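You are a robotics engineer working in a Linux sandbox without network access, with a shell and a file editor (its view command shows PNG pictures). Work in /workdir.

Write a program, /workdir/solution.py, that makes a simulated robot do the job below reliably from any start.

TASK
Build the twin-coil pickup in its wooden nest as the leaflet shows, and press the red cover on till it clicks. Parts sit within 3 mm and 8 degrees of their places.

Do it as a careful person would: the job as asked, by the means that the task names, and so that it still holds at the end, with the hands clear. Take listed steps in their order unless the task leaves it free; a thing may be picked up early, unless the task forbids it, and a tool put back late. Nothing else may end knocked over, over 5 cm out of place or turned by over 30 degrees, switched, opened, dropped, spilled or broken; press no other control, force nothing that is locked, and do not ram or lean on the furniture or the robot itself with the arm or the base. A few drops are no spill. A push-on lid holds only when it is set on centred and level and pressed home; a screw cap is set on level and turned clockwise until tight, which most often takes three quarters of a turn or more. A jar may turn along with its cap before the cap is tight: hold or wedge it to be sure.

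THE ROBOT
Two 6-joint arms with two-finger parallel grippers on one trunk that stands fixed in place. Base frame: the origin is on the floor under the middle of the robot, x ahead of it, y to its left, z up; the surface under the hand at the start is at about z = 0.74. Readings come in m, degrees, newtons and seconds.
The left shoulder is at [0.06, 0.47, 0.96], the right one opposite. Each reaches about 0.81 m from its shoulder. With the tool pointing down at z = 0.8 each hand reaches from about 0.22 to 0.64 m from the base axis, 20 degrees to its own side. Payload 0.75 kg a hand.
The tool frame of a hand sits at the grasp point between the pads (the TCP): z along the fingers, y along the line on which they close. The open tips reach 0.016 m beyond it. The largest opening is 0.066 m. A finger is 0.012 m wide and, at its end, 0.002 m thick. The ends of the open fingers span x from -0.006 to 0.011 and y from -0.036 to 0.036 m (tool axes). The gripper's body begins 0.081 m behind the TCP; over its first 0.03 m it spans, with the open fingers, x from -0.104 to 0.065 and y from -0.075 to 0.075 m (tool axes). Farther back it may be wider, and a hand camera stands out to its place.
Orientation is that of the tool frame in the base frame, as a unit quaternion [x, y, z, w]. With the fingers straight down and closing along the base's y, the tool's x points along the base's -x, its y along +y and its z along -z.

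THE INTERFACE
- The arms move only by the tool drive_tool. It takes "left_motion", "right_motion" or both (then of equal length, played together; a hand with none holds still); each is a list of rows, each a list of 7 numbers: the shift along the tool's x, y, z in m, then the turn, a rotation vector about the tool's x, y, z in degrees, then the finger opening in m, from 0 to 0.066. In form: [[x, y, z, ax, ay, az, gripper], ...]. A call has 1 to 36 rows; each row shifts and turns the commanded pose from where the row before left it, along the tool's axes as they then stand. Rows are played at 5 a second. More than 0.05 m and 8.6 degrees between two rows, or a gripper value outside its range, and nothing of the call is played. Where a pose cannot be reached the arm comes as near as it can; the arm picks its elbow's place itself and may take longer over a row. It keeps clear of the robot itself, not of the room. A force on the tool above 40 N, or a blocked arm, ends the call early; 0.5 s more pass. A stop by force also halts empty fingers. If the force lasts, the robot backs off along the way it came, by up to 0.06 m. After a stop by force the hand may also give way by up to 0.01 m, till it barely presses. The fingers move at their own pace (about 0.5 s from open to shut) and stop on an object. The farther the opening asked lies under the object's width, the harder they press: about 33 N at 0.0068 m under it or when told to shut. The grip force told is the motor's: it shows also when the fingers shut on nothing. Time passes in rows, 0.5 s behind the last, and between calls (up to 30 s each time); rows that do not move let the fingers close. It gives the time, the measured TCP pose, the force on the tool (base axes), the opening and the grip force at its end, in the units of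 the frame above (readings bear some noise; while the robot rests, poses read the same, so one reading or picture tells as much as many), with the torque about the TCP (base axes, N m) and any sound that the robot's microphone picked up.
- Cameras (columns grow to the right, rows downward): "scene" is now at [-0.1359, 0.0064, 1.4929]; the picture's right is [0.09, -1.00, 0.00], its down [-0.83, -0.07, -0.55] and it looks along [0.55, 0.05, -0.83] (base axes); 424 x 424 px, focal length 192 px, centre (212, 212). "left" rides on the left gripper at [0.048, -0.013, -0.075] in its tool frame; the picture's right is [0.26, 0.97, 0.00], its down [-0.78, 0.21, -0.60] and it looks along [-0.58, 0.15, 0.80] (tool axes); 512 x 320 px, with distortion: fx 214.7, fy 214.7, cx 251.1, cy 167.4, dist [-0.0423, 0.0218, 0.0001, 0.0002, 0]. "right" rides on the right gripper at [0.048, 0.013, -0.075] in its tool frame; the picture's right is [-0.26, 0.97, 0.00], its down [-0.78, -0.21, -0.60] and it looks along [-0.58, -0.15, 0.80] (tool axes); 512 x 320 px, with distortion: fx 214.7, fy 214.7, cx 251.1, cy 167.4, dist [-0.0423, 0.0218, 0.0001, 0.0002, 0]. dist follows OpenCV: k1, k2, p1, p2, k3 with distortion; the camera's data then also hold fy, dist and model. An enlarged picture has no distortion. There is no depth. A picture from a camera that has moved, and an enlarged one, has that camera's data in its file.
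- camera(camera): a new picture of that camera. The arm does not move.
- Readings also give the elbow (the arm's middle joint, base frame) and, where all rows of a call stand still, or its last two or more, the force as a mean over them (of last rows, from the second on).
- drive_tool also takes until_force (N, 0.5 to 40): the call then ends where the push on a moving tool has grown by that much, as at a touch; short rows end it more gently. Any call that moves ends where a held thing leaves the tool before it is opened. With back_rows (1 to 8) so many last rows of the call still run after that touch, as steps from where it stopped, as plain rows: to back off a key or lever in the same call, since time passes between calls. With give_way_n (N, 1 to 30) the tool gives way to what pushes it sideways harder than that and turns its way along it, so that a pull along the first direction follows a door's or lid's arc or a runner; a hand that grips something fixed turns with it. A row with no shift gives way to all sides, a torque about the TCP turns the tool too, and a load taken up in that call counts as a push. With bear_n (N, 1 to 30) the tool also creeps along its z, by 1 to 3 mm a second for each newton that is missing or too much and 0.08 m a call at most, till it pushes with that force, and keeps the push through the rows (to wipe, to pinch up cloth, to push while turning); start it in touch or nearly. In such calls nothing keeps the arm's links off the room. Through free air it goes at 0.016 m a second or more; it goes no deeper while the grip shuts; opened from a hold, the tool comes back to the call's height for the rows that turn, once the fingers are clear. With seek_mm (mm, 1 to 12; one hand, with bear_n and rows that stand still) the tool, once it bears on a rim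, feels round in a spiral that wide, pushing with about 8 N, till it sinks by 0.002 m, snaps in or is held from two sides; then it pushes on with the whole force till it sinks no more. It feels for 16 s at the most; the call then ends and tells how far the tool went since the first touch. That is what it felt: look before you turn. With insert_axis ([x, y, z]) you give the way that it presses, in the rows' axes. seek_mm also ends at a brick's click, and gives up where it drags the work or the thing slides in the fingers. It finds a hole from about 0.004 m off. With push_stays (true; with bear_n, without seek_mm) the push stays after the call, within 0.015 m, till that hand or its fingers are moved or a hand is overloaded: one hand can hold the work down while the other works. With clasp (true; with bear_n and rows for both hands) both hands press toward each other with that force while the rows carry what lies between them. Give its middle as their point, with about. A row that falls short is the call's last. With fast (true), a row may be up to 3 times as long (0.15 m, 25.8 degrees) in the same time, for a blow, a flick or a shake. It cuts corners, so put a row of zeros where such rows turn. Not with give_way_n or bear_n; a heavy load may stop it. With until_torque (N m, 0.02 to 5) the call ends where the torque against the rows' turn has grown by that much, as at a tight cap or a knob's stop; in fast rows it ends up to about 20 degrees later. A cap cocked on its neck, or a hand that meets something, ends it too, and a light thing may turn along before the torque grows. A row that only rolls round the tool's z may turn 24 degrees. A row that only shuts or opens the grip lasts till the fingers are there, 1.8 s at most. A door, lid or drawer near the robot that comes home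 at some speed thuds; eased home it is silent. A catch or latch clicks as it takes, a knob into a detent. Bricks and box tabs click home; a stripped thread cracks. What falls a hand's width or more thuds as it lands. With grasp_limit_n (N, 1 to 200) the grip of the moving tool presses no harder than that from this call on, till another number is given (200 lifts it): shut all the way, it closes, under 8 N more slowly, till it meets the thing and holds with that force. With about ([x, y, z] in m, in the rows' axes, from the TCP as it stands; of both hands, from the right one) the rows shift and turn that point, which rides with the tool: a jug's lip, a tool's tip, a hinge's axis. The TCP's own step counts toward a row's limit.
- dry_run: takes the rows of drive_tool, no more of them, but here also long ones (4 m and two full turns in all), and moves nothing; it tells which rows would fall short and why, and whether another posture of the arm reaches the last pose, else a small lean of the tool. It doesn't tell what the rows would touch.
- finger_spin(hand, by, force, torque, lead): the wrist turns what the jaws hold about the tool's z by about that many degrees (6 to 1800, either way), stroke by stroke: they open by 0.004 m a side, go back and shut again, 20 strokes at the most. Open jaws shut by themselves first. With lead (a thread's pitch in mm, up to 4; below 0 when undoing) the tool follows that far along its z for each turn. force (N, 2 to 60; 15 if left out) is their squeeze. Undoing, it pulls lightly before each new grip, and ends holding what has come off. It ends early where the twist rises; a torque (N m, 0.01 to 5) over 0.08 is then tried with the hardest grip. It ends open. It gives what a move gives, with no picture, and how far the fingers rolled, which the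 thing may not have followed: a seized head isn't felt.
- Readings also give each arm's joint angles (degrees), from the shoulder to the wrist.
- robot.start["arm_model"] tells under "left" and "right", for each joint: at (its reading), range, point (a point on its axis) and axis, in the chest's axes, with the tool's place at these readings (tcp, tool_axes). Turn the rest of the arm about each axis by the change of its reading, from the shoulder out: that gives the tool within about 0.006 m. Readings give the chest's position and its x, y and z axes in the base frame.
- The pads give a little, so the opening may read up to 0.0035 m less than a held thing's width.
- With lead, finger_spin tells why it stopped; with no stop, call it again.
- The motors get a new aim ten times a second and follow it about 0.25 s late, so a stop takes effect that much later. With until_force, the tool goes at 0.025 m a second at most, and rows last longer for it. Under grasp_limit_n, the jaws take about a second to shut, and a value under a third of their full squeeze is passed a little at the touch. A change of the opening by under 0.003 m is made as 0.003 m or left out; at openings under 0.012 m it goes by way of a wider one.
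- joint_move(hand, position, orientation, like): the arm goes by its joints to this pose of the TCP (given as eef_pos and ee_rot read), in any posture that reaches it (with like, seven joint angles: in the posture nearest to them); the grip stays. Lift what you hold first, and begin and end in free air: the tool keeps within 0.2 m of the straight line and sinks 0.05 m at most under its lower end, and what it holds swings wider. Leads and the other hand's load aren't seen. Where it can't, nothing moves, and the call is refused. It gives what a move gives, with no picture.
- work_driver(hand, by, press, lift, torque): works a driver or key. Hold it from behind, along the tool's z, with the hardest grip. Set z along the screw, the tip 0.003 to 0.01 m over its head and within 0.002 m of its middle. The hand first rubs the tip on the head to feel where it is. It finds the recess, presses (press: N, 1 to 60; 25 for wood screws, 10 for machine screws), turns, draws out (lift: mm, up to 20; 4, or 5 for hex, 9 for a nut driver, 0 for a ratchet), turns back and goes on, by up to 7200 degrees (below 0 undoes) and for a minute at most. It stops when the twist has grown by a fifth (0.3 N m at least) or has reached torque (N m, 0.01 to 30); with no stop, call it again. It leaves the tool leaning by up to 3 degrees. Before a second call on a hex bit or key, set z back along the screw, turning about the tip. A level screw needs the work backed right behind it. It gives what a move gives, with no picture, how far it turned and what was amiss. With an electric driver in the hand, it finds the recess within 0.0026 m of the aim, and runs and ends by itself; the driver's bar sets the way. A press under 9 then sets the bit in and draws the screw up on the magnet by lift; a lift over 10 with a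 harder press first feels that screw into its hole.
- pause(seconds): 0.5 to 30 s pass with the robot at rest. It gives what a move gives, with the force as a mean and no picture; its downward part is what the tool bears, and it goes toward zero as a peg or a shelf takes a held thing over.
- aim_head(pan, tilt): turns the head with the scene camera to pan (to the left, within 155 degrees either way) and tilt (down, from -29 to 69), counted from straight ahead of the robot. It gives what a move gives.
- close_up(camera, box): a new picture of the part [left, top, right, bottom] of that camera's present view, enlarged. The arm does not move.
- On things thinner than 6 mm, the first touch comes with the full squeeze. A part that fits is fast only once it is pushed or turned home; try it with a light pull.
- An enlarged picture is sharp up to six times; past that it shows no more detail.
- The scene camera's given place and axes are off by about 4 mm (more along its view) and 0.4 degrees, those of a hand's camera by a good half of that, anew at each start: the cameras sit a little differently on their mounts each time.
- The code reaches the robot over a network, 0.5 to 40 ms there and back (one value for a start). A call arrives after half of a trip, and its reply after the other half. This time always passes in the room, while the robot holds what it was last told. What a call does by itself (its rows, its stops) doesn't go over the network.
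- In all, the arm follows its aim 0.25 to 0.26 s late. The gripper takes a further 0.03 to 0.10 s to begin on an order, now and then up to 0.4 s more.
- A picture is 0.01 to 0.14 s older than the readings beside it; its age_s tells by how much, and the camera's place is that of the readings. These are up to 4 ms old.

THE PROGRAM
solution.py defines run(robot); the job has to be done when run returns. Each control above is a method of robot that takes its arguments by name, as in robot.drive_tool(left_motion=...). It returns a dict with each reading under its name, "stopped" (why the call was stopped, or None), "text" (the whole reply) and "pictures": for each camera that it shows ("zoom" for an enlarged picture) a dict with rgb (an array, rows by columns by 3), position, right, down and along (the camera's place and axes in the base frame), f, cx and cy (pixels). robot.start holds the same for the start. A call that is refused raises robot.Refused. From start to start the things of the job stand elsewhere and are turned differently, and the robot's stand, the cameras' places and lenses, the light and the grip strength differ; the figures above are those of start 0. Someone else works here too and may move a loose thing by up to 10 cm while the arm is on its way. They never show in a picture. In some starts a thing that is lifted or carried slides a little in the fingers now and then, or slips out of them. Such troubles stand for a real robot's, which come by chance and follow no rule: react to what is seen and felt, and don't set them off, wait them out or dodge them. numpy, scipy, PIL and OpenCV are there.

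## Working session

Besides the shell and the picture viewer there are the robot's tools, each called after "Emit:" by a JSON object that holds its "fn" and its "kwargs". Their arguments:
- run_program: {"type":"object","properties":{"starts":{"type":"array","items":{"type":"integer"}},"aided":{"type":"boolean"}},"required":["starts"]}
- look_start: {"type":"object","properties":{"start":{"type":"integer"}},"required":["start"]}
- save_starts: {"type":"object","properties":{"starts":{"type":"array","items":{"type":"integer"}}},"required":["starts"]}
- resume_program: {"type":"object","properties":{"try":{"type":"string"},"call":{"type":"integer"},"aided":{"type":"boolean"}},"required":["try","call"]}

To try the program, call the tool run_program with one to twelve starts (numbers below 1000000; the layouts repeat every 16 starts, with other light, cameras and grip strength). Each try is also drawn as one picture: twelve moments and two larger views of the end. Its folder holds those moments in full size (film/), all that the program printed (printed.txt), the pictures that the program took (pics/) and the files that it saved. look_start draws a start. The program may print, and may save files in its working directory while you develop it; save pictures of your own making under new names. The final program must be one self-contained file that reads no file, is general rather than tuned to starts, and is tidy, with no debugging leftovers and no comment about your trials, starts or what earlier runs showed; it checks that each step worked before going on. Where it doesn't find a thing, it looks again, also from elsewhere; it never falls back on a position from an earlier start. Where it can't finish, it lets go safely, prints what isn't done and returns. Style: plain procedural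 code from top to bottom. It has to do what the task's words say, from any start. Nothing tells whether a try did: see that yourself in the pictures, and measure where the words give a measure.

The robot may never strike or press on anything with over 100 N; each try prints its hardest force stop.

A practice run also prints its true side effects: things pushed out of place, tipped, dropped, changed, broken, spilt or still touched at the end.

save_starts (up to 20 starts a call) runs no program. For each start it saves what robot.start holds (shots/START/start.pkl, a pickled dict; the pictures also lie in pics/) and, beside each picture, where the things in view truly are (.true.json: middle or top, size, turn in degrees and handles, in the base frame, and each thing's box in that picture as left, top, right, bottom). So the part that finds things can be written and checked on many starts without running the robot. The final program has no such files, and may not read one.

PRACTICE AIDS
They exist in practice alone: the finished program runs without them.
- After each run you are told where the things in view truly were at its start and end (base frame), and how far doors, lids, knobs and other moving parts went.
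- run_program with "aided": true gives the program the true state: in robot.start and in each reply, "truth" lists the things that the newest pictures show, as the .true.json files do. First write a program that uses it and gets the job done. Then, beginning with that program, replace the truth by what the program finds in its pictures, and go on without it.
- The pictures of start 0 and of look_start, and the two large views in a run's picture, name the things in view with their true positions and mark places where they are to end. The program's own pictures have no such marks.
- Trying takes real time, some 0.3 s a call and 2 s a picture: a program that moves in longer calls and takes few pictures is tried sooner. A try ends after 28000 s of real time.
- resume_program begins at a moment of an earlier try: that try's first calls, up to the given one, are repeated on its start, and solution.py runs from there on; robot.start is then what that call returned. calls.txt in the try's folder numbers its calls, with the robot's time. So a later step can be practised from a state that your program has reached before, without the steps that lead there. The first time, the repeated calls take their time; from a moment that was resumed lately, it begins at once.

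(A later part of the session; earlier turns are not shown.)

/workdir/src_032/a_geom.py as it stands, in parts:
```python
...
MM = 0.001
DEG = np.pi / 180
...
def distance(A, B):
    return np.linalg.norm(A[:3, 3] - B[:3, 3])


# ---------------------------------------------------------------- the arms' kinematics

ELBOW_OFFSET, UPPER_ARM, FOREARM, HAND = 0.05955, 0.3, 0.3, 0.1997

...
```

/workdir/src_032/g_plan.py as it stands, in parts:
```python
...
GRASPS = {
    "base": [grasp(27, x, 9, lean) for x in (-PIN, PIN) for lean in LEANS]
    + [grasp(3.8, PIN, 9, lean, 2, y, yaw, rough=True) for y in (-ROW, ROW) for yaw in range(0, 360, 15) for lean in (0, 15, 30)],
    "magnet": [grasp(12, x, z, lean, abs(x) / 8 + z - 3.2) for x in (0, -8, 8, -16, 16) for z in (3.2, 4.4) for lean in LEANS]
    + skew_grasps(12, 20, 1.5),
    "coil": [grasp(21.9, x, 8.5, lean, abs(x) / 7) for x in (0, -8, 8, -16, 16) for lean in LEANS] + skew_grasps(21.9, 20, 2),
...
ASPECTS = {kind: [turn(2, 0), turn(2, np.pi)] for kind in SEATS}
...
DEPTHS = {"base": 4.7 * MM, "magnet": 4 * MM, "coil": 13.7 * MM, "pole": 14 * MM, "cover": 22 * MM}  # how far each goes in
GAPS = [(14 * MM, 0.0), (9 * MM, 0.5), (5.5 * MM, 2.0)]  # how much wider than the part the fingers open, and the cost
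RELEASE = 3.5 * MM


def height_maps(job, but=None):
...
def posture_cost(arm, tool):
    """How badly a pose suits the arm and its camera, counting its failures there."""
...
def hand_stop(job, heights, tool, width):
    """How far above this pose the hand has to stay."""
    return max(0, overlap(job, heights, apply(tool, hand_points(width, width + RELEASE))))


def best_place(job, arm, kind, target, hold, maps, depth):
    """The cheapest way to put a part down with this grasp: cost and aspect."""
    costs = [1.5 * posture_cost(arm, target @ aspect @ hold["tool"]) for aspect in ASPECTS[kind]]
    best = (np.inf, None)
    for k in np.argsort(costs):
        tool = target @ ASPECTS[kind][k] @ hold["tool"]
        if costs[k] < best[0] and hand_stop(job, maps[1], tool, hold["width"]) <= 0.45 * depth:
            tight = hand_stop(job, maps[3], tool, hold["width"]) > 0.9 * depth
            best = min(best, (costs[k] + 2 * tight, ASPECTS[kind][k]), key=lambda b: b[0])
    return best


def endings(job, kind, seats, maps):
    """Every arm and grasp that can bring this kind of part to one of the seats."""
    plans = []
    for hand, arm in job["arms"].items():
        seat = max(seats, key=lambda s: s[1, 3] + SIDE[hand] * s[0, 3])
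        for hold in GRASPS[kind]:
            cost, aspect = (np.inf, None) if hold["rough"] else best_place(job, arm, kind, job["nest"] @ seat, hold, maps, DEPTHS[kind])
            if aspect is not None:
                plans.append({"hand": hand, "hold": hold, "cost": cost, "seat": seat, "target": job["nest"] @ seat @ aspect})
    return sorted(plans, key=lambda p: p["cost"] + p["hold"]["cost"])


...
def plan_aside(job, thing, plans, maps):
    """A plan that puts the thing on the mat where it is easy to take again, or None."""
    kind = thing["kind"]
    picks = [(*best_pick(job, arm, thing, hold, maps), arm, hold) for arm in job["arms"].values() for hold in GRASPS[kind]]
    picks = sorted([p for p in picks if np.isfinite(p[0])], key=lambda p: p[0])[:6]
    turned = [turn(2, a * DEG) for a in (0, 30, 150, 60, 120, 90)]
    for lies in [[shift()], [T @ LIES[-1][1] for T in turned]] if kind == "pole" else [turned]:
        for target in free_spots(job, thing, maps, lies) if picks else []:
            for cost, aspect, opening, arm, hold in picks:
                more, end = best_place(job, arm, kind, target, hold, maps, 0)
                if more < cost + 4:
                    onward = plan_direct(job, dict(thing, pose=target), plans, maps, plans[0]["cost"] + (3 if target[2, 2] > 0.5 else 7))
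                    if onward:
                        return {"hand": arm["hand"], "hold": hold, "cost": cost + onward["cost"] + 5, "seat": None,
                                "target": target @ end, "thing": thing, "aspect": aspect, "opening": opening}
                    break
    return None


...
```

```bash
cd /workdir && cat src/e_find.py src/f_look.py
```

```text
# ---------------------------------------------------------------- finding the loose parts
# A thing is a dict with its kind and pose. A tint is log brightness, log red / green and
# log blue / green, each counted from the colour of the mat.

TINTS = {  # lowest and highest tint of the face that looks up
    "cover": ((-2.0, 0.6, -0.3), (0.0, 2.0, 0.3)),
    "base": ((-1.5, -0.9, -0.12), (0.5, -0.22, 0.12)),
    "coil": ((-1.5, -0.09, 0.06), (-0.4, 0.09, 0.24)),
    "magnet": ((-0.6, -0.08, 0.1), (0.2, 0.04, 0.23)),
    "pole": ((-0.35, -0.125, 0.055), (1.0, 0.04, 0.3)),
}
LIES = [  # kind, pose at rest on the table, and length, width and height in mm of the face that looks up
    ("cover", shift(), (106, 56, 16)),
    ("base", shift(), (108, 56, 9)),
    ("coil", shift(), (92, 22, 14)),
    ("magnet", shift(), (72, 12, 8)),
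    ("pole", shift(), (7, 7, 21.2)),
    ("pole", shift(-10.6 * MM, 0, 4.7 * MM) @ turn(1, np.pi / 2), (19, 5, 8.5)),
]
END_OVER = shift(z=21.2 * MM) @ turn(1, np.pi)
AREA = np.array([(-0.29, -0.225), (0.34, 0.2)])  # where parts are looked for, seen from the nest
FLAT = np.array([5 * MM, 5 * MM, 0.3 * MM, 0.003, 0.003, 0.2])
TILTED = np.array([8 * MM, 8 * MM, 5 * MM, 0.15, 0.15, 0.2])


def tint(rgb):
    r, g, b = np.moveaxis(np.log(rgb + 4), -1, 0)
    return np.stack([g, r - g, b - g], axis=-1)


def likeness(view, kind):
    """How much each pixel is coloured like this kind of part."""
    low, high = TINTS[kind]
    margin = np.minimum(view["tint"] - low, high - view["tint"]) / [0.2, 0.04, 0.04]
    return np.clip(0.5 + margin.min(axis=2), 0, 1).astype(np.float32)


def solids_of(things):
    return [(SHAPES[t["kind"]], t["pose"]) for t in things]


def middle(thing):
    return apply(thing["pose"], [0, 0, SIZES[thing["kind"]][2] / 2 * MM])


def in_sight(view, points, screens=(), grow=2 * MM):
    uv, depth = project(view, points)
    seen = (depth > 0.02) & (uv > 2).all(axis=1) & (uv < np.array(view["rgb"].shape[1::-1]) - 3).all(axis=1)
    seen[seen] = ~hidden(points[seen], view["pose"][:3, 3], np.vstack([view["fingers"], planes_of(screens)]), grow)
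    return seen


def silhouette(view, screens):
    """The pixels that these solids cover."""
    mask = np.zeros(view["rgb"].shape[:2], np.uint8)
    for form, at in screens:
        for corners in form["boxes"]:
            uv, depth = project(view, apply(at, np.stack(np.meshgrid(*corners.T), axis=-1).reshape(-1, 3)))
            if depth.min() > 0.01:
                cv2.fillConvexPoly(mask, cv2.convexHull(np.round(uv).astype(np.int32)), 1)
    return cv2.dilate(mask, np.ones((3, 3), np.uint8))


def patches(view, nest, likely, free, face):
    """Where a patch of the face's size stands out in the map: its score, its middle and its yaw."""
    length, width, height = face
    cell = 1.0 if length < 30 else 2.0
    spans = [np.arange(low - 0.04, high + 0.04, cell * MM) for low, high in AREA.T]
    grid = np.stack(np.meshgrid(*spans, [height * MM]), axis=-1)[:, :, 0]
    uv, depth = project(view, apply(nest, grid))
    uv[(depth < 0.02) | (depth > 1.3 * cell * MM * view["f"])] = -9
    top, known = [sample(m.astype(np.float32), uv) * (uv > 0).all(axis=2) * (uv < m.shape[::-1]).all(axis=2) for m in (likely * free, free)]
    half = int((np.hypot(length, width) / 2 + 8) / cell)
    x, y = np.meshgrid(*[np.arange(-half, half + 1) * cell] * 2)
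    yaws, scores = np.arange(0, 180, 180 if length == width else 15 if length < 30 else 7.5) * DEG, []
    for yaw in yaws:
        u, v = x * np.cos(yaw) + y * np.sin(yaw), y * np.cos(yaw) - x * np.sin(yaw)
        out = np.maximum(np.abs(u) - length / 2, np.abs(v) - width / 2)
        inner, rim = [(k / k.sum()).astype(np.float32) for k in (out < 0, (out > 1.5) & (out < 5))]
        score = cv2.filter2D(top, -1, inner) / np.maximum(cv2.filter2D(known, -1, inner), 0.7) - cv2.filter2D(top, -1, rim)
        scores.append(cv2.GaussianBlur(score, (0, 0), width / 14 / cell))
    best = np.max(scores, axis=0) * ((grid[..., :2] > AREA[0]) & (grid[..., :2] < AREA[1])).all(axis=2)
    found = []
    while best.max() > 0.3 and len(found) < 30:
        i, j = np.unravel_index(np.argmax(best), best.shape)
        yaw = yaws[np.argmax([s[i, j] for s in scores])]
        found.append((best[i, j], apply(nest, grid[i, j]), yaw + yaw_of(nest)))
        cv2.ellipse(best, ((int(j), int(i)), ((1.4 * length + 6) / cell, (1.5 * width + 8) / cell), yaw / DEG), 0, -1)
    return found


def settled(kind, pose, solids):
    """How a long part comes to lie when it is let down over this pose on the table."""
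    sole = lattice(np.linspace(-1, 1, 12), np.linspace(-1, 1, 4), [0]) * SIZES[kind] * 0.45 * MM
    heights = ground(apply(pose, sole), solids)
    if not heights.any():
        return pose
    along, across, rise = linprog([0, 0, 1], -sole - [0, 0, 1], -heights, bounds=(-0.5, 0.5)).x
    return pose @ shift(z=rise) @ turn(1, -np.arctan(along)) @ turn(0, np.arctan(across))


def resting_places(view, kind, point, yaw, solids):
    """The poses along the line of sight to a face in which its part would rest on the table or on the solids."""
    rises = np.arange(0, 46, 1 if kind == "pole" else 3) * MM
    sight = view["pose"][:3, 3] - point
    spots = point + np.outer(rises / sight[2], sight)
    poses = [shift(x, y, TABLE) @ turn(2, yaw) for x, y, _ in spots]
    if kind == "pole":
        return [T @ shift(z=z) for T, z, rise in zip(poses, ground(spots, solids, 0.1 * MM), rises) if abs(z - rise) <= 0.5 * MM]
    lies = [settled(kind, T, solids) for T in poses]
    return poses[:1] + [T for T, rise in zip(lies, rises) if rise and abs(T[2, 3] - TABLE - rise) < 2 * MM]


def measure(view, kind, pose, spread, radius, screens, yaws=(0.0,)):
    """Fits one part; spread is given along the table, with x along the part. Returns its pose and the share of edges found."""
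    lying = kind == "pole" and abs(pose[2, 2]) < 0.5
    centre, along = middle({"kind": kind, "pose": pose}), pose[:3, 2 if lying else 0]
    flip = END_OVER if lying and along @ (view["pose"][:3, 3] - centre) < 0 else np.eye(4)
    flat = shift(*centre) @ turn(2, np.arctan2(along[1], along[0]))
    lie = inverse(flat) @ pose
    T, share, _ = locate(view, [(SHAPES[kind], lie @ flip)], flat, spread, radius, yaws, screens)
    return T @ lie, share


def upright(thing):
    return abs(thing["pose"][2, 2]) > 0.7


def credit(view, thing, likely, free):
    """How well a find is borne out: wholly in view, coloured as it should be, and unlike what is round it."""
    half = np.array(SIZES[thing["kind"]]) / 2 * MM
    spread = np.stack(np.meshgrid(np.linspace(-1, 1, 7), [-1, 0, 1], [0, 2]), axis=-1).reshape(-1, 3)
    whole = in_sight(view, apply(thing["pose"], half * spread), grow=0).mean()
    pixels = view["f"] * MM / project(view, middle(thing))[1]
    away = cv2.distanceTransform(1 - silhouette(view, solids_of([thing])), cv2.DIST_L2, 3) / pixels
    rim = (away > 1) & (away < 4) & free
    apart = 1 - likely[rim].sum() / max(rim.sum(), 1)
    if thing["kind"] != "pole":
        return apart * min(1, whole / 0.85) ** 2
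    if upright(thing):
        face = apply(thing["pose"], half * spread[spread[:, 2] > 0] * [0.5, 0.35, 1])
    else:
        axis = apply(thing["pose"], np.outer(np.linspace(4, 17, 12), [0, 0, MM]))
        face = axis + 4.7 * MM * unit(unit(view["pose"][:3, 3] - axis) + [0, 0, 0.5])
    uv = project(view, face)[0][None]
    bright = sample(view["tint"], uv)[0, :, 0]
    even = 1.5 - bright.std() / 0.12 if upright(thing) else 1 + bright.max() / 0.3
    return apart * whole ** 3 * min(1, sample(likely * free, uv).mean() / 0.8) ** 2 * np.clip(even, 0, 1)


def detect(view, nest, fixed):
    """The loose parts that the view shows, beside the fixed solids."""
    things = []
    for kind in TINTS:
        solids = fixed + solids_of(things)
        free = view["clear"] & (silhouette(view, [s for s in fixed if s[0] is SHAPES[kind]]) == 0)
        for solid in solids:
            if solid[0] is SHAPES["magnet"] or solid[0] is SHAPES["coil"]:
                grey = silhouette(view, [solid]) > 0
                if grey.any():
                    free &= ~grey | (view["tint"][..., 0] > np.percentile(view["tint"][grey, 0], 70) + 0.15)
        likely, found = likeness(view, kind), []
        for _, lie, face in [entry for entry in LIES if entry[0] == kind]:
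            yaws = (0.0,) if face[0] == face[1] else np.arange(-2, 3) * face[1] ** 0.5 / face[0]
            for score, point, yaw in patches(view, nest, likely, free, face):
                for place in resting_places(view, kind, point, yaw, solids):
                    pose, share = measure(view, kind, place @ lie, FLAT, face[1] / 3.5 * MM, solids, yaws)
                    if kind == "base" or (share < 0.75 and kind != "pole"):
                        pose, share = measure(view, kind, pose, TILTED, 2 * MM, ())
                    thing = {"kind": kind, "pose": pose, "share": share, "score": score}
                    thing["worth"] = share * credit(view, thing, likely, free) * min(1, 0.55 + score)
                    found.append(thing)
        taken = np.zeros(free.shape, bool)
        for thing in sorted(found, key=lambda t: -t["worth"]):
            own = silhouette(view, solids_of([thing])) > 0
            if thing["worth"] > 0.5 and (own & taken).sum() < 0.3 * own.sum():
                things.append(thing)
                taken |= own
    return things


# ---------------------------------------------------------------- keeping the hand clear
# The job is a dict with the robot, its arms, the nest's pose, the loose things and those that are built in.

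MAP_CORNER, MAP_SHAPE = np.array([-0.42, -0.34]), (720, 900)
STAND_FRONT, STAND_HEIGHT = 0.195, 0.135


def fixed_solids(job):
    return [(SHAPES[kind], job["nest"] @ at) for kind, at in FIXTURES.items()] + solids_of(job["built"])


def all_solids(job, but=None):
    return fixed_solids(job) + solids_of([t for t in job["things"] if t is not but])


def box_corners(form):
    return np.array([np.stack(np.meshgrid(*corners.T), axis=-1).reshape(-1, 3) for corners in form["boxes"]])


def height_map(job, but=None):
    """How high things stand, for each mm round the nest. Room is left for the mat's neighbours and the robot's stand."""
    heights = np.zeros(MAP_SHAPE, np.float32)
    boxes = [box for form, at in all_solids(job, but) for box in apply(inverse(job["nest"]) @ at, box_corners(form))]
    for box in sorted(boxes, key=lambda b: b[:, 2].max()):
        outline_cells = np.round((box[:, :2] - MAP_CORNER) / MM).astype(np.int32)
        cv2.fillConvexPoly(heights, cv2.convexHull(outline_cells), float(box[:, 2].max()))
    x, y = np.arange(MAP_SHAPE[1]) * MM + MAP_CORNER[0], np.arange(MAP_SHAPE[0])[:, None] * MM + MAP_CORNER[1]
    beside = 0.06 * ((x < -0.255) & (y < 0.03)) + 0.04 * ((x < -0.3) & (y >= 0.03)) + 0.035 * (x > 0.345)
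    ends = np.maximum(2.5 * (-0.225 - y), STAND_HEIGHT * (job["nest"][0, 3] - y < STAND_FRONT))
    return np.maximum(heights, np.maximum(beside, ends)).astype(np.float32)


def widen(heights, margin):
    size = 2 * round(margin / MM) + 1
    return cv2.dilate(heights, cv2.getStructuringElement(cv2.MORPH_ELLIPSE if size < 12 else cv2.MORPH_RECT, (size, size)))


def overlap(job, heights, points):
    """How far the lowest of the points lies under the map."""
    local = apply(inverse(job["nest"]), points)
    cells = np.clip(np.round((local[:, :2] - MAP_CORNER) / MM).astype(int), 0, [MAP_SHAPE[1] - 1, MAP_SHAPE[0] - 1])
    return np.max(heights[cells[:, 1], cells[:, 0]] - local[:, 2])


@lru_cache(maxsize=64)
def hand_points(*openings):
    """Points on the fingers, their rail, the camera and its bracket."""
    points = [lattice([-30, 30], np.linspace(-75, 75, 15), [-81]), lattice([42, 66], np.linspace(-35, 35, 7), [-72, -97])]
    points += [lattice([x], np.linspace(-21, 21, 6), [z]) for x, z in [(-112, -116), (-103, -94), (-93, -99), (-82, -104)]]
    for opening in openings:
        for z in (16, 14, 12, 9, 6, 2, -3, -9, -16, -24, -34):
            out = opening / 2 / MM + 8.75 - 0.45 * z
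            points.append(lattice(np.linspace(0.35 * z - 6.9, 12.2 - 0.22 * z, 5), [-out, out], [z]))
        points.append(lattice([-25, 0, 30], [-opening / 2 / MM - 26, opening / 2 / MM + 26], [-42]))
    return np.vstack(points) * MM


def part_points(kind):
    length, width, height = SIZES[kind]
    return lattice(np.linspace(-length, length, 9) / 2, np.linspace(-width, width, 5) / 2, [0, height]) * MM


def travel(job, arm, goal, margin=0.012):
    """Goes to a pose by way of a height that clears everything. Tells whether it got there."""
    body = hand_points(arm["width"], arm["opening"])
    if arm["held"]:
        body = np.vstack([body, apply(arm["held"]["pose"], part_points(arm["held"]["kind"]))])
    heights = np.maximum(widen(height_map(job), 0.02), 0.028)
    start, end = arm["joints"], joints_for(arm, goal)
    count = 2 + int(np.linalg.norm((end - start) * [3, 3, 2, 1, 1.3, 1]) / (7 * DEG))
    poses = [tool_pose(arm, q) for q in np.linspace(start, end, count)]
    lifts = ndimage.maximum_filter1d([max(0, overlap(job, heights, apply(T, body)) + margin) for T in poses], 3, output=float)
    lifts[-1] = max(lifts[-1], 0.012)
    raised = [shift(z=lift) @ T for lift, T in zip(lifts, poses)]
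    across = [joints_for(arm, T) for T in raised[:1] + raised + raised[-1:]]
    return follow(arm, straight(arm, poses[0], raised[0], 0.015) + across + straight(arm, raised[-1], goal, 0.01), rest=1)


def park(arm):
    """Takes the hand up and aside, out of the scene camera's view."""
    home = backward(arm["hand"], shift(0.3, 0.47 * SIDE[arm["hand"]], 1.0) @ turn(1, np.pi))
    if np.abs(arm["joints"] - home)[:3].max() > 10 * DEG:
        here = tool_pose(arm)
        path = straight(arm, here, shift(z=max(0, TABLE + 0.13 - here[2, 3])) @ here)
        home[5] = np.clip(path[-1][5], -2, 2)
        follow(arm, path + list(np.linspace(path[-1], home, 14)))


def call_up(job, hand):
    """Gives one arm the table to itself."""
    park(job["arms"][OTHER[hand]])
    return job["arms"][hand]


# ---------------------------------------------------------------- taking pictures

OPPONENT = np.array([[0.33, 0.34, 0.33], [1, -1, 0], [-0.5, -0.5, 1]], np.float32)
WIDE = [64, 0, 448, 240]


def make_view(picture, pose):
    rgb = picture["rgb"].astype(np.float32)
    return {"rgb": rgb, "colour": cv2.GaussianBlur(rgb @ OPPONENT.T, (0, 0), 0.6), "f": picture["f"], "maps": {},
            "centre": np.array([picture["cx"], picture["cy"]]) - 0.5, "pose": pose, "fingers": np.zeros((0, 6, 4))}


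def box_around(picture, pose, points):
    """The part of a camera's full picture that shows these points."""
    size = np.array(picture["rgb"].shape[1::-1])
    uv = project({"pose": pose, "f": picture["f"], "centre": [picture["cx"], picture["cy"]]}, points)[0]
    low, high = np.clip(uv.min(axis=0), 0, size), np.clip(uv.max(axis=0), 0, size)
    half = size / 2 * max(np.max((high - low) / size), 1 / 6)
    centre = np.clip((low + high) / 2, half, size - half)
    return [int(round(v)) for v in np.r_[centre - half, centre + half]]


def scene_view(job, points):
    box = box_around(job["scene"], job["scene pose"], points)
    return make_view(job["robot"].close_up(camera="scene", box=box)["pictures"]["zoom"], job["scene pose"])


def eye_of(arm):
    """The camera's true pose in the tool's frame."""
    return to_pose(arm["errors"][12:]) @ arm["mount"]


def anchor(arm, view):
    """Puts a hand's view where the arm's errors say it was taken from."""
    view["tool"] = tool_pose(arm, view["joints"])
    view["pose"] = view["tool"] @ eye_of(arm)
    view["fingers"] = finger_planes(view["width"]) @ inverse(view["tool"])
    return view


def hand_view(arm, points=None):
    robot, hand = arm["robot"], arm["hand"]
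    box = WIDE if points is None else box_around(robot.start["pictures"][hand], tool_pose(arm) @ eye_of(arm), points)
    reply = robot.close_up(camera=hand, box=box)
    picture = reply["pictures"]["zoom"]
    arm["heard"] += reply["text"]
    arm["joints"] = backward(hand, camera_pose(picture) @ inverse(arm["mount"]))
    return anchor(arm, dict(make_view(picture, None), joints=arm["joints"], width=arm["width"]))


def tinted(job, view):
    """Adds the view's colours as counted from the mat's, and the pixels that the fingers leave clear."""
    colours = tint(cv2.GaussianBlur(view["rgb"], (0, 0), 0.8))
    mat = apply(job["nest"], lattice(np.arange(-0.21, 0.21, 0.01), np.arange(-0.16, 0.16, 0.01), [MM]))
    mat = mat[in_sight(view, mat, fixed_solids(job), 0)]
    samples = sample(colours, project(view, mat)[0][None]) if len(mat) > 5 else colours
    view["tint"] = colours - np.median(samples, axis=(0, 1))
    height, width = colours.shape[:2]
    pixels = lattice(np.arange(2, width, 4), np.arange(2, height, 4))
    rays = apply(view["pose"], np.c_[(pixels - view["centre"]) / view["f"], np.ones(len(pixels))])
    covered = hidden(rays, view["pose"][:3, 3], view["fingers"], MM).reshape(height // 4, -1)
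    view["clear"] = cv2.resize(covered.astype(np.uint8), (width, height)) == 0
    return view


def viewpoints(arm, point, away):
    """Poses within reach from which the hand's camera looks steeply at a point."""
    sighted = apply(arm["mount"], away * unit(np.array([0, -0.33, 1])))
    heading = np.arctan2(point[1] - 0.47 * SIDE[arm["hand"]], point[0] - 0.06)
    turns = [turn(2, heading + swing) @ turn(1, np.pi - lean) @ turn(2, spin)
             for swing, lean, spin in lattice([-50, -25, 0, 25, 50], [10, 20, 30, 40], np.arange(15, 360, 30)) * DEG]
    poses = [shift(*(point - apply(R, sighted))) @ R for R in turns]
    return [T for T in poses if room(joints_for(arm, T)) > 4 * DEG and (T @ arm["mount"])[2, 3] > point[2] + 0.87 * away]


# ---------------------------------------------------------------- finding the kit and learning the arms' errors

KIT = [(SHAPES[kind], at) for kind, at in FIXTURES.items()]
ERROR_SIZES = np.repeat([6 * MM, 0.4 * DEG, 1.5 * DEG, 1.5 * DEG, 2 * MM, 0.3 * DEG], 3)


def find_kit(job):
    """Finds the nest with the scene camera, and sets that camera's pose right by it."""
    for pan, tilt in [(0, 51), (15, 47), (-15, 47)]:
        job["robot"].aim_head(pan=pan, tilt=tilt)
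        job["scene"] = job["robot"].camera(camera="scene")["pictures"]["scene"]
        job["scene pose"] = camera_pose(job["scene"])
        side = 0.6 * np.tan(pan * DEG)
        view = scene_view(job, lattice([0.3, 0.6], [side - 0.28, side + 0.34], [TABLE]))
        starts = [search(view, KIT, shift(x, side + y, TABLE) @ turn(2, np.pi / 2), 0.055, (-0.08, 0, 0.08), keep=1)[0]
                  for x in (0.42, 0.52) for y in (-0.1, 0, 0.1)]
        nest, share, _ = max([fit(view, KIT, T, [0.01, 0.01, 1e-4, 1e-4, 1e-4, 0.05]) for T in starts], key=lambda f: f[1])
        if share > 0.45:
            job["nest"] = shift(nest[0, 3], nest[1, 3], TABLE) @ turn(2, yaw_of(nest))
            seen = fit(view, KIT, job["nest"], [0.01, 0.01, 0.005, 0.007, 0.007, 0.03])[0]
            job["scene pose"] = job["nest"] @ inverse(seen) @ job["scene pose"]
            return True
    return False


def sighting(view, pose, information, joints=None):
    """What a fit tells about the camera: the pose seen from it and the weight of that."""
    doubt = np.linalg.inv(information + np.eye(6)) + np.diag(np.repeat([0.12 * MM, 0.05 * DEG], 3) ** 2)
    return {"seen": inverse(pose) @ view["pose"], "weight": np.linalg.cholesky(np.linalg.inv(doubt)).T, "joints": joints}


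def misfits(scaled, arm, nest, sightings):
    """How badly a set of errors explains the sightings of the kit and of the fingers."""
    arm["errors"] = scaled * ERROR_SIZES
    eye, rest = inverse(eye_of(arm)), [scaled]
    for s in sightings:
        target = np.eye(4) if s["joints"] is None else inverse(tool_pose(arm, s["joints"])) @ nest
        rest.append(s["weight"] @ to_twist(s["seen"] @ eye @ target))
    return np.concatenate(rest)


def explain(job, arm, sightings):
    best = least_squares(misfits, arm["errors"] / ERROR_SIZES, args=(arm, job["nest"], sightings),
                         loss="soft_l1", f_scale=2, max_nfev=30)
    arm["errors"] = best.x * ERROR_SIZES


def sight_fingers(view):
    group, bare = [(finger_shape(view["width"]), np.eye(4))], dict(view, fingers=np.zeros((0, 6, 4)))
    spread = ERROR_SIZES[12:]
    fits = [locate(bare, group, view["tool"] @ shift(z=z * MM), spread, 5 * MM) for z in (-2, 0, 2)]
    pose, share, information = fit(bare, group, view["tool"], spread, max(fits, key=lambda f: f[1])[0], reach=2)
    trace("fingers", view, group, pose, share)
    return [sighting(view, pose, information)] if share > 0.6 else []


def sight_kit(job, view, doubt):
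    spread, screens = np.repeat([doubt, 4 * doubt], 3), solids_of(job["things"])
    levels = (-0.5, 0, 0.5) if doubt > 0.02 else (0,)
    starts = [T for z in levels for T in search(view, KIT, job["nest"] @ shift(z=z * doubt), 1.3 * doubt, np.array([-2, 0, 2]) * doubt)]
    fits = [fit(view, KIT, job["nest"], spread, T, screens, 4 + 300 * doubt) for T in [job["nest"]] + starts]
    pose, share, information = fit(view, KIT, job["nest"], 10 * spread, max(fits, key=lambda f: f[1])[0], screens, 3)
    trace("kit", view, KIT, pose, share)
    return [sighting(view, pose, information, view["joints"])] if share > 0.55 else []


def calibrate(job, arm, away):
    """Looks at the kit and the fingers from postures that differ widely, and works out the arm's errors."""
    arm["errors"] = np.zeros(18)
    spots = apply(job["nest"], [(0.02, 0.01, 0), (0.11, 0, 0), (0.03, 0.08, 0)])
    postures = np.array([joints_for(arm, T) for spot in spots for T in viewpoints(arm, spot, away)])
    chosen = [postures[np.argmax([tool_pose(arm, q)[2, 3] for q in postures])]]
    for _ in range(6):
        gaps = np.linalg.norm((postures[:, None] - chosen) * [4, 2, 2, 2, 2, 0.5], axis=2)
        chosen.append(postures[np.argmax(gaps.min(axis=1))])
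    views = []
    for k, q in enumerate(sorted(chosen, key=lambda q: q[5])):
        arm["opening"] = (0.064, 0.048, 0.032)[k % 3]
        travel(job, arm, tool_pose(arm, q), 0.045)
        views.append(hand_view(arm))
    fingers, kit = [s for view in views for s in sight_fingers(view)], []
    for view in views:
        kit += sight_kit(job, anchor(arm, view), 0.03 / (1 + len(kit)))
        explain(job, arm, fingers + kit)
    kit = [s for view in views for s in sight_kit(job, anchor(arm, view), 0.004)]
    explain(job, arm, fingers + kit)
    log("calibrated", arm["hand"], len(fingers), len(kit), arm["errors"] / ERROR_SIZES, misfits(arm["errors"] / ERROR_SIZES, arm, job["nest"], fingers + kit)[18:].reshape(-1, 6).std(axis=1))
    return len(kit) >= 4 and len(fingers) >= 2
```

```bash
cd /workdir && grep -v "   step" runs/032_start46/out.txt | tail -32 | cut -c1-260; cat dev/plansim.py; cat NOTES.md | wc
```

```text
[375 627s] CHECKPOINT
[375 627s] PLAN cover [ 555. -181.  753.] right [52.  0.  0. 25.  0.  0.] cost 0.55 [0. 0.]
[378 650s] check cover 0.41 [-0.43 -0.77 -0.43  0.01  0.01  0.11]
[380 654s] dropped doubtful magnet [522.11 -57.25 742.98] 0.61
[382 654s] dropped doubtful magnet [522.23 -57.39 742.89] 0.65
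[383 654s] dropped doubtful magnet [660.72 279.79 740.48] 0.67
[383 654s] survey []
[383 654s] CHECKPOINT
[384 654s] dropped doubtful magnet [522.04 -57.29 743.02] 0.57
[386 654s] dropped doubtful magnet [522.31 -57.37 742.82] 0.64
[387 654s] dropped doubtful magnet [659.86 237.24 741.42] 0.61
[387 654s] survey []
[390 686s] by hand [598.35 115.79 740.  ] 0
[394 703s] by hand [598.72 -24.21 740.  ] 0
[397 718s] by hand [ 599.15 -184.21  740.  ] 0
[399 724s] by hand [478.8  -54.53 740.  ] 0
[402 737s] by hand [428.21 165.33 740.  ] 0
[404 743s] by hand [358.59  25.14 740.  ] 0
[408 760s] by hand [ 359.07 -154.85  740.  ] 0
[411 772s] by hand [ 479.26 -224.53  740.  ] 0
[411 772s] CHECKPOINT
[413 778s] dropped doubtful magnet [522.36 -57.37 742.68] 0.59
[415 778s] dropped doubtful magnet [522.16 -57.38 742.95] 0.63
[416 778s] survey []
[419 799s] by hand [598.35 115.79 740.  ] 0
[423 819s] by hand [598.72 -24.21 740.  ] 0
[426 834s] by hand [ 599.15 -184.21  740.  ] 0
[428 840s] by hand [478.8  -54.53 740.  ] 0
[431 853s] by hand [428.21 165.33 740.  ] 0
[433 859s] by hand [358.59  25.14 740.  ] 0
[437 876s] by hand [ 359.07 -154.85  740.  ] 0
[440 889s] by hand [ 479.26 -224.53  740.  ] 0
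exec(open('/workdir/dev/off.py').read())
L=pickle.load(open('/workdir/dev/things.pkl','rb'))
for s in map(int,sys.argv[1:]):
    N,th=L[s];job=fakejob(N);job['things']=th;t0=time.time();o=[]
    for kind in SEATS:
        seats=list(SEATS[kind])
        for _ in range(len(seats)+5):
            if not seats: break
            p=make_plan(job,kind,seats)
            if not p: o.append(kind.upper()+' NONE'+str([(np.round(middle(t)/MM),round(yaw_of(t['pose'])/DEG)) for t in job['things'] if t['kind']==kind]));job['built']+=[dict(kind=kind,pose=N@x) for x in seats];break
            if 'way' in p: o.append(f"ASIDE-DRAG {p['hand']} {p['way']/MM} {p['tool'][:3,2]} {p['tool'][:3,0]} /{p['cost']:.0f}");p['thing']['pose']=shift(*p['way'])@p['thing']['pose'];continue
            g=p['hold']['tag']
            o.append(f"{p['thing']['kind'][:3]}{'' if p['seat'] is not None else '-ASIDE'+str(g[[0,4,5]])+str(np.round(middle(p['thing'])/MM))+str(round(yaw_of(p['thing']['pose'])/DEG))}:{p['hand'][0]}{g[3]:.0f}/{p['cost']:.0f}")
            if p['seat'] is None: p['thing']['pose']=p['target']
            else:
                seats=[x for x in seats if x is not p['seat']];job['things']=[t for t in job['things'] if t is not p['thing']];job['built'].append(dict(kind=kind,pose=N@p['seat']))
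    print(s,f'{time.time()-t0:.0f}s',' '.join(x for x in o if 'NONE' in x or 'ASIDE' in x or float(x.split('/')[-1])>3),flush=True)
     42     965    5995
```

```bash
cd /workdir; grep -h PLAN runs/03[12]_*/out.txt runs/027_*/out.txt | grep aside | cut -c1-200
```

```text
[371 591s] PLAN cover [611. -17. 754.] right [ 52.  32.   0.  35. -13.  18.] cost 13.01 aside
[380 651s] PLAN pole [499. -16. 745.] right [ 9.  0.  0. 75.  0.  0.] cost 12.32 aside
[95 202s] PLAN magnet [ 674. -249.  744.] right [12.  0.  0. 35. 13. -6.] cost 7.96 aside
[154 295s] PLAN pole [507. -22. 759.] right [ 9.  0.  0. 25.  0.  0.] cost 5.14 aside
[182 335s] PLAN magnet [490. -29. 744.] right [12. 20.  0. 20.  0.  0.] cost 7.1 aside
[485 739s] PLAN cover [ 635. -123.  754.] right [ 52.  32.   0.  43. -13.   6.] cost 9.84 aside
[422 692s] PLAN cover [597. -62. 754.] right [52. 32.  0. 35.  0. 18.] cost 11.39 aside
[156 312s] PLAN coil [ 576. -130.  747.] right [22.  0.  0. 20.  0. 12.] cost 8.01 aside
[416 651s] PLAN cover [585. 148. 754.] left [ 52.   0.   0.  20.   0. -12.] cost 7.11 aside
[314 495s] PLAN pole [ 322. -178.  745.] right [  9.   0.   0. 115.   0.   0.] cost 9.36 aside
[355 589s] PLAN cover [589.  -1. 754.] right [ 52.  32.   0.  43. -13.  12.] cost 11.7 aside
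[148 298s] PLAN coil [ 588. -149.  747.] right [22.  0.  0. 20.  0.  6.] cost 7.33 aside
[163 361s] PLAN coil [551. -89. 747.] right [22.  0.  0. 25.  0.  0.] cost 7.22 aside
[175 334s] PLAN coil [ 356. -109.  747.] right [22.  0.  0. 20.  0.  0.] cost 5.36 aside
```

```bash
cd /workdir && python3 - <<'E'
import re
p='src/g_plan.py';s=open(p).read()
old=s[s.index('def best_place('):s.index('def endings(')]
new='''def best_place(job, arm, aspects, target, hold, maps, depth):
    """The cheapest way to put a part down with this grasp: cost and aspect."""
    costs = [1.5 * posture_cost(arm, target @ aspect @ hold["tool"]) for aspect in aspects]
    best = (np.inf, None)
    for k in np.argsort(costs):
        tool = target @ aspects[k] @ hold["tool"]
        if costs[k] < best[0] and hand_stop(job, maps[1], tool, hold["width"]) <= 0.45 * depth:
            tight = hand_stop(job, maps[3], tool, hold["width"]) > 0.9 * depth
            best = min(best, (costs[k] + 2 * tight, aspects[k]), key=lambda b: b[0])
    return best


'''
s=s.replace(old,new)
s=s.replace('''        for hold in GRASPS[kind]:
            cost, aspect = (np.inf, None) if hold["rough"] else best_place(job, arm, kind, job["nest"] @ seat, hold, maps, DEPTHS[kind])
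''','''        for hold in [hold for hold in GRASPS[kind] if not hold["rough"]]:
            cost, aspect = best_place(job, arm, ASPECTS[kind], job["nest"] @ seat, hold, maps, DEPTHS[kind])
''')
s=s.replace('''                more, end = best_place(job, arm, kind, target, hold, maps, 0)
''','''                ends = [end for end in ASPECTS[kind] if angle_between(thing["pose"] @ aspect, target @ end) < SWINGS[kind == "pole"]]
                more, end = best_place(job, arm, ends, target, hold, maps, 0)
''')
s=s.replace('''RELEASE = 3.5 * MM
''','''RELEASE = 3.5 * MM
SWINGS = (100 * DEG, 140 * DEG)  # how far a long part and a pole may be turned on their way aside
''')
open(p,'w').write(s)
p='src/a_geom.py';s=open(p).read()
s=s.replace('''    return np.linalg.norm(A[:3, 3] - B[:3, 3])
''','''    return np.linalg.norm(A[:3, 3] - B[:3, 3])


def angle_between(A, B):
    return np.arccos(np.clip((np.sum(A[:3, :3] * B[:3, :3]) - 1) / 2, -1, 1))
''')
open(p,'w').write(s)
E
python3 build.py; nproc; for g in "0 1 2 3" "4 5 6 7" "8 9 10 11" "12 13 14 15"; do OMP_NUM_THREADS=1 python3 dev/plansim.py $g > "/tmp/ps_${g// /_}.txt" 2>&1 & done; wait; cat /tmp/ps_*.txt | sort -n | cut -c1-330
```

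```text
1697 lines
2
0 3s pol:r35/4 cov-ASIDE[ 52. -13.  18.][619. -21. 754.]-91:r35/13
1 4s pol:r55/4 pol-ASIDE[9. 0. 0.][496.  -9. 745.]-1:r75/12 pol:l55/4
2 2s 
3 3s coi-ASIDE[22.  0.  0.][ 596. -107.  747.]-116:r25/7
4 3s 
5 3s coi-ASIDE[22.  0. 12.][ 568. -121.  747.]111:r20/7
6 5s mag-ASIDE[12. 13. -6.][ 681. -247.  744.]146:r35/8 pol-ASIDE[9. 0. 0.][513. -20. 758.]90:r25/5 mag-ASIDE[12.  0.  0.][496. -27. 744.]-172:r35/7 pol:l45/4 ASIDE-DRAG right [-39.16 -22.17   0.  ] [ 0.62  0.17 -0.77] [0.74 0.2  0.64] /0 cov-ASIDE[ 52. -13.   6.][ 636. -121.  754.]-88:r43/11
7 2s mag:r35/4 pol:l55/4 cov-ASIDE[ 52. -13.   6.][598. -61. 754.]99:r35/10
8 3s mag:r40/5
9 4s coi-ASIDE[22. 13. -6.][ 567. -132.  747.]129:r20/8 pol:l55/4 cov-ASIDE[ 52.   0. -12.][577. 146. 754.]-120:l20/8
10 2s coi:r25/5
11 3s bas-ASIDE[ 4. 30.  0.][602. 113. 743.]-100:l30/8 cov-ASIDE[52.  0.  6.][582. -17. 754.]-93:r43/9
12 3s coi-ASIDE[22.  0. 12.][ 587. -147.  747.]106:r20/8
13 4s pol-ASIDE[9. 0. 0.][ 324. -176.  745.]-134:r115/9 pol:r55/4
14 3s cov-ASIDE[ 52.   0. -12.][590.  -2. 754.]95:l43/12
15 3s coi-ASIDE[22.  0.  0.][550. -88. 747.]-124:r25/7
```

```bash
cd /workdir && cp -r src src_033 && cat dev/sum.py
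```

```text
import sys,glob,re
num=lambda s:[float(x) for x in re.findall(r'-?\d+\.?\d*(?:e[-+]\d+)?|inf',s)]
for d in sorted(glob.glob(f'/workdir/runs/{sys.argv[1]}*'),key=lambda d:(d.split('_')[0],int(d.split('start')[1].split('_')[0]))):
    L=[re.sub(r' +',' ',l.strip()).replace('[ ','[') for l in open(d+'/out.txt')];o=[];pk={};ns=0;plan=''
    for l in L:
        if '] ' not in l: continue
        h,b=l.split('] ',1);h=h[1:].split()[0];n=num(b);w=b.split();bad=False
        if w[0]=='PLAN':
            if plan: o.append('unfinished '+plan)
            plan=h+' '+b;bad='aside' in b or n[9]>6
        elif w[0]=='insert': pk[w[1]]=pk.get(w[1],'')+w[2];plan=''
        elif w[0]=='put': plan='';bad='False' in b
        elif w[0]=='SEATED': bad=abs(n[0])>{'pole':2.2,'cover':5.2}.get(w[1],1.2)
        elif w[0]=='check': bad=n[0]<.7 or max(map(abs,n[1:]))>3.5
        elif w[0]=='held': bad=n[0]<.7 or max(map(abs,n[1:]))>3
        elif w[0] in('seat','after'): bad=0<n[0]<.6
        elif w[0]=='grip': bad=n[0]>1 or max(map(abs,n[2:5]))>2.5
        elif w[0]=='survey': ns+=1;bad=ns>1 or b.count('(')!=14;b=f"survey {b.count('(')} min worth {min(n[3::4] or [0])}"
        elif w[0]=='calibrated': bad=n[0]<6 or n[1]<6;b=b[:24]
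        elif w[0] in('REPLY','by','joint_move'): bad='heard: snap' not in b
        elif w[0]=='rub': pk['press']=pk.get('press','')+'r'
        elif w[0]=='press': pk['press']=pk.get('press','')+w[-1][0]
        elif w[0] not in('step','CHECKPOINT','nest','pressed'): bad=True
        if bad: o.append(h+' '+b[:125])
    print('==',d.split('/')[-1],L[-1].split(']')[0][1:],' '.join(f'{k[:3]}:{v}' for k,v in pk.items()),open(d+'/printed.txt').read()[-300:].strip())
    for x in o[:int(sys.argv[2]) if len(sys.argv)>2 else 16]: print('  ',x[:140])
```

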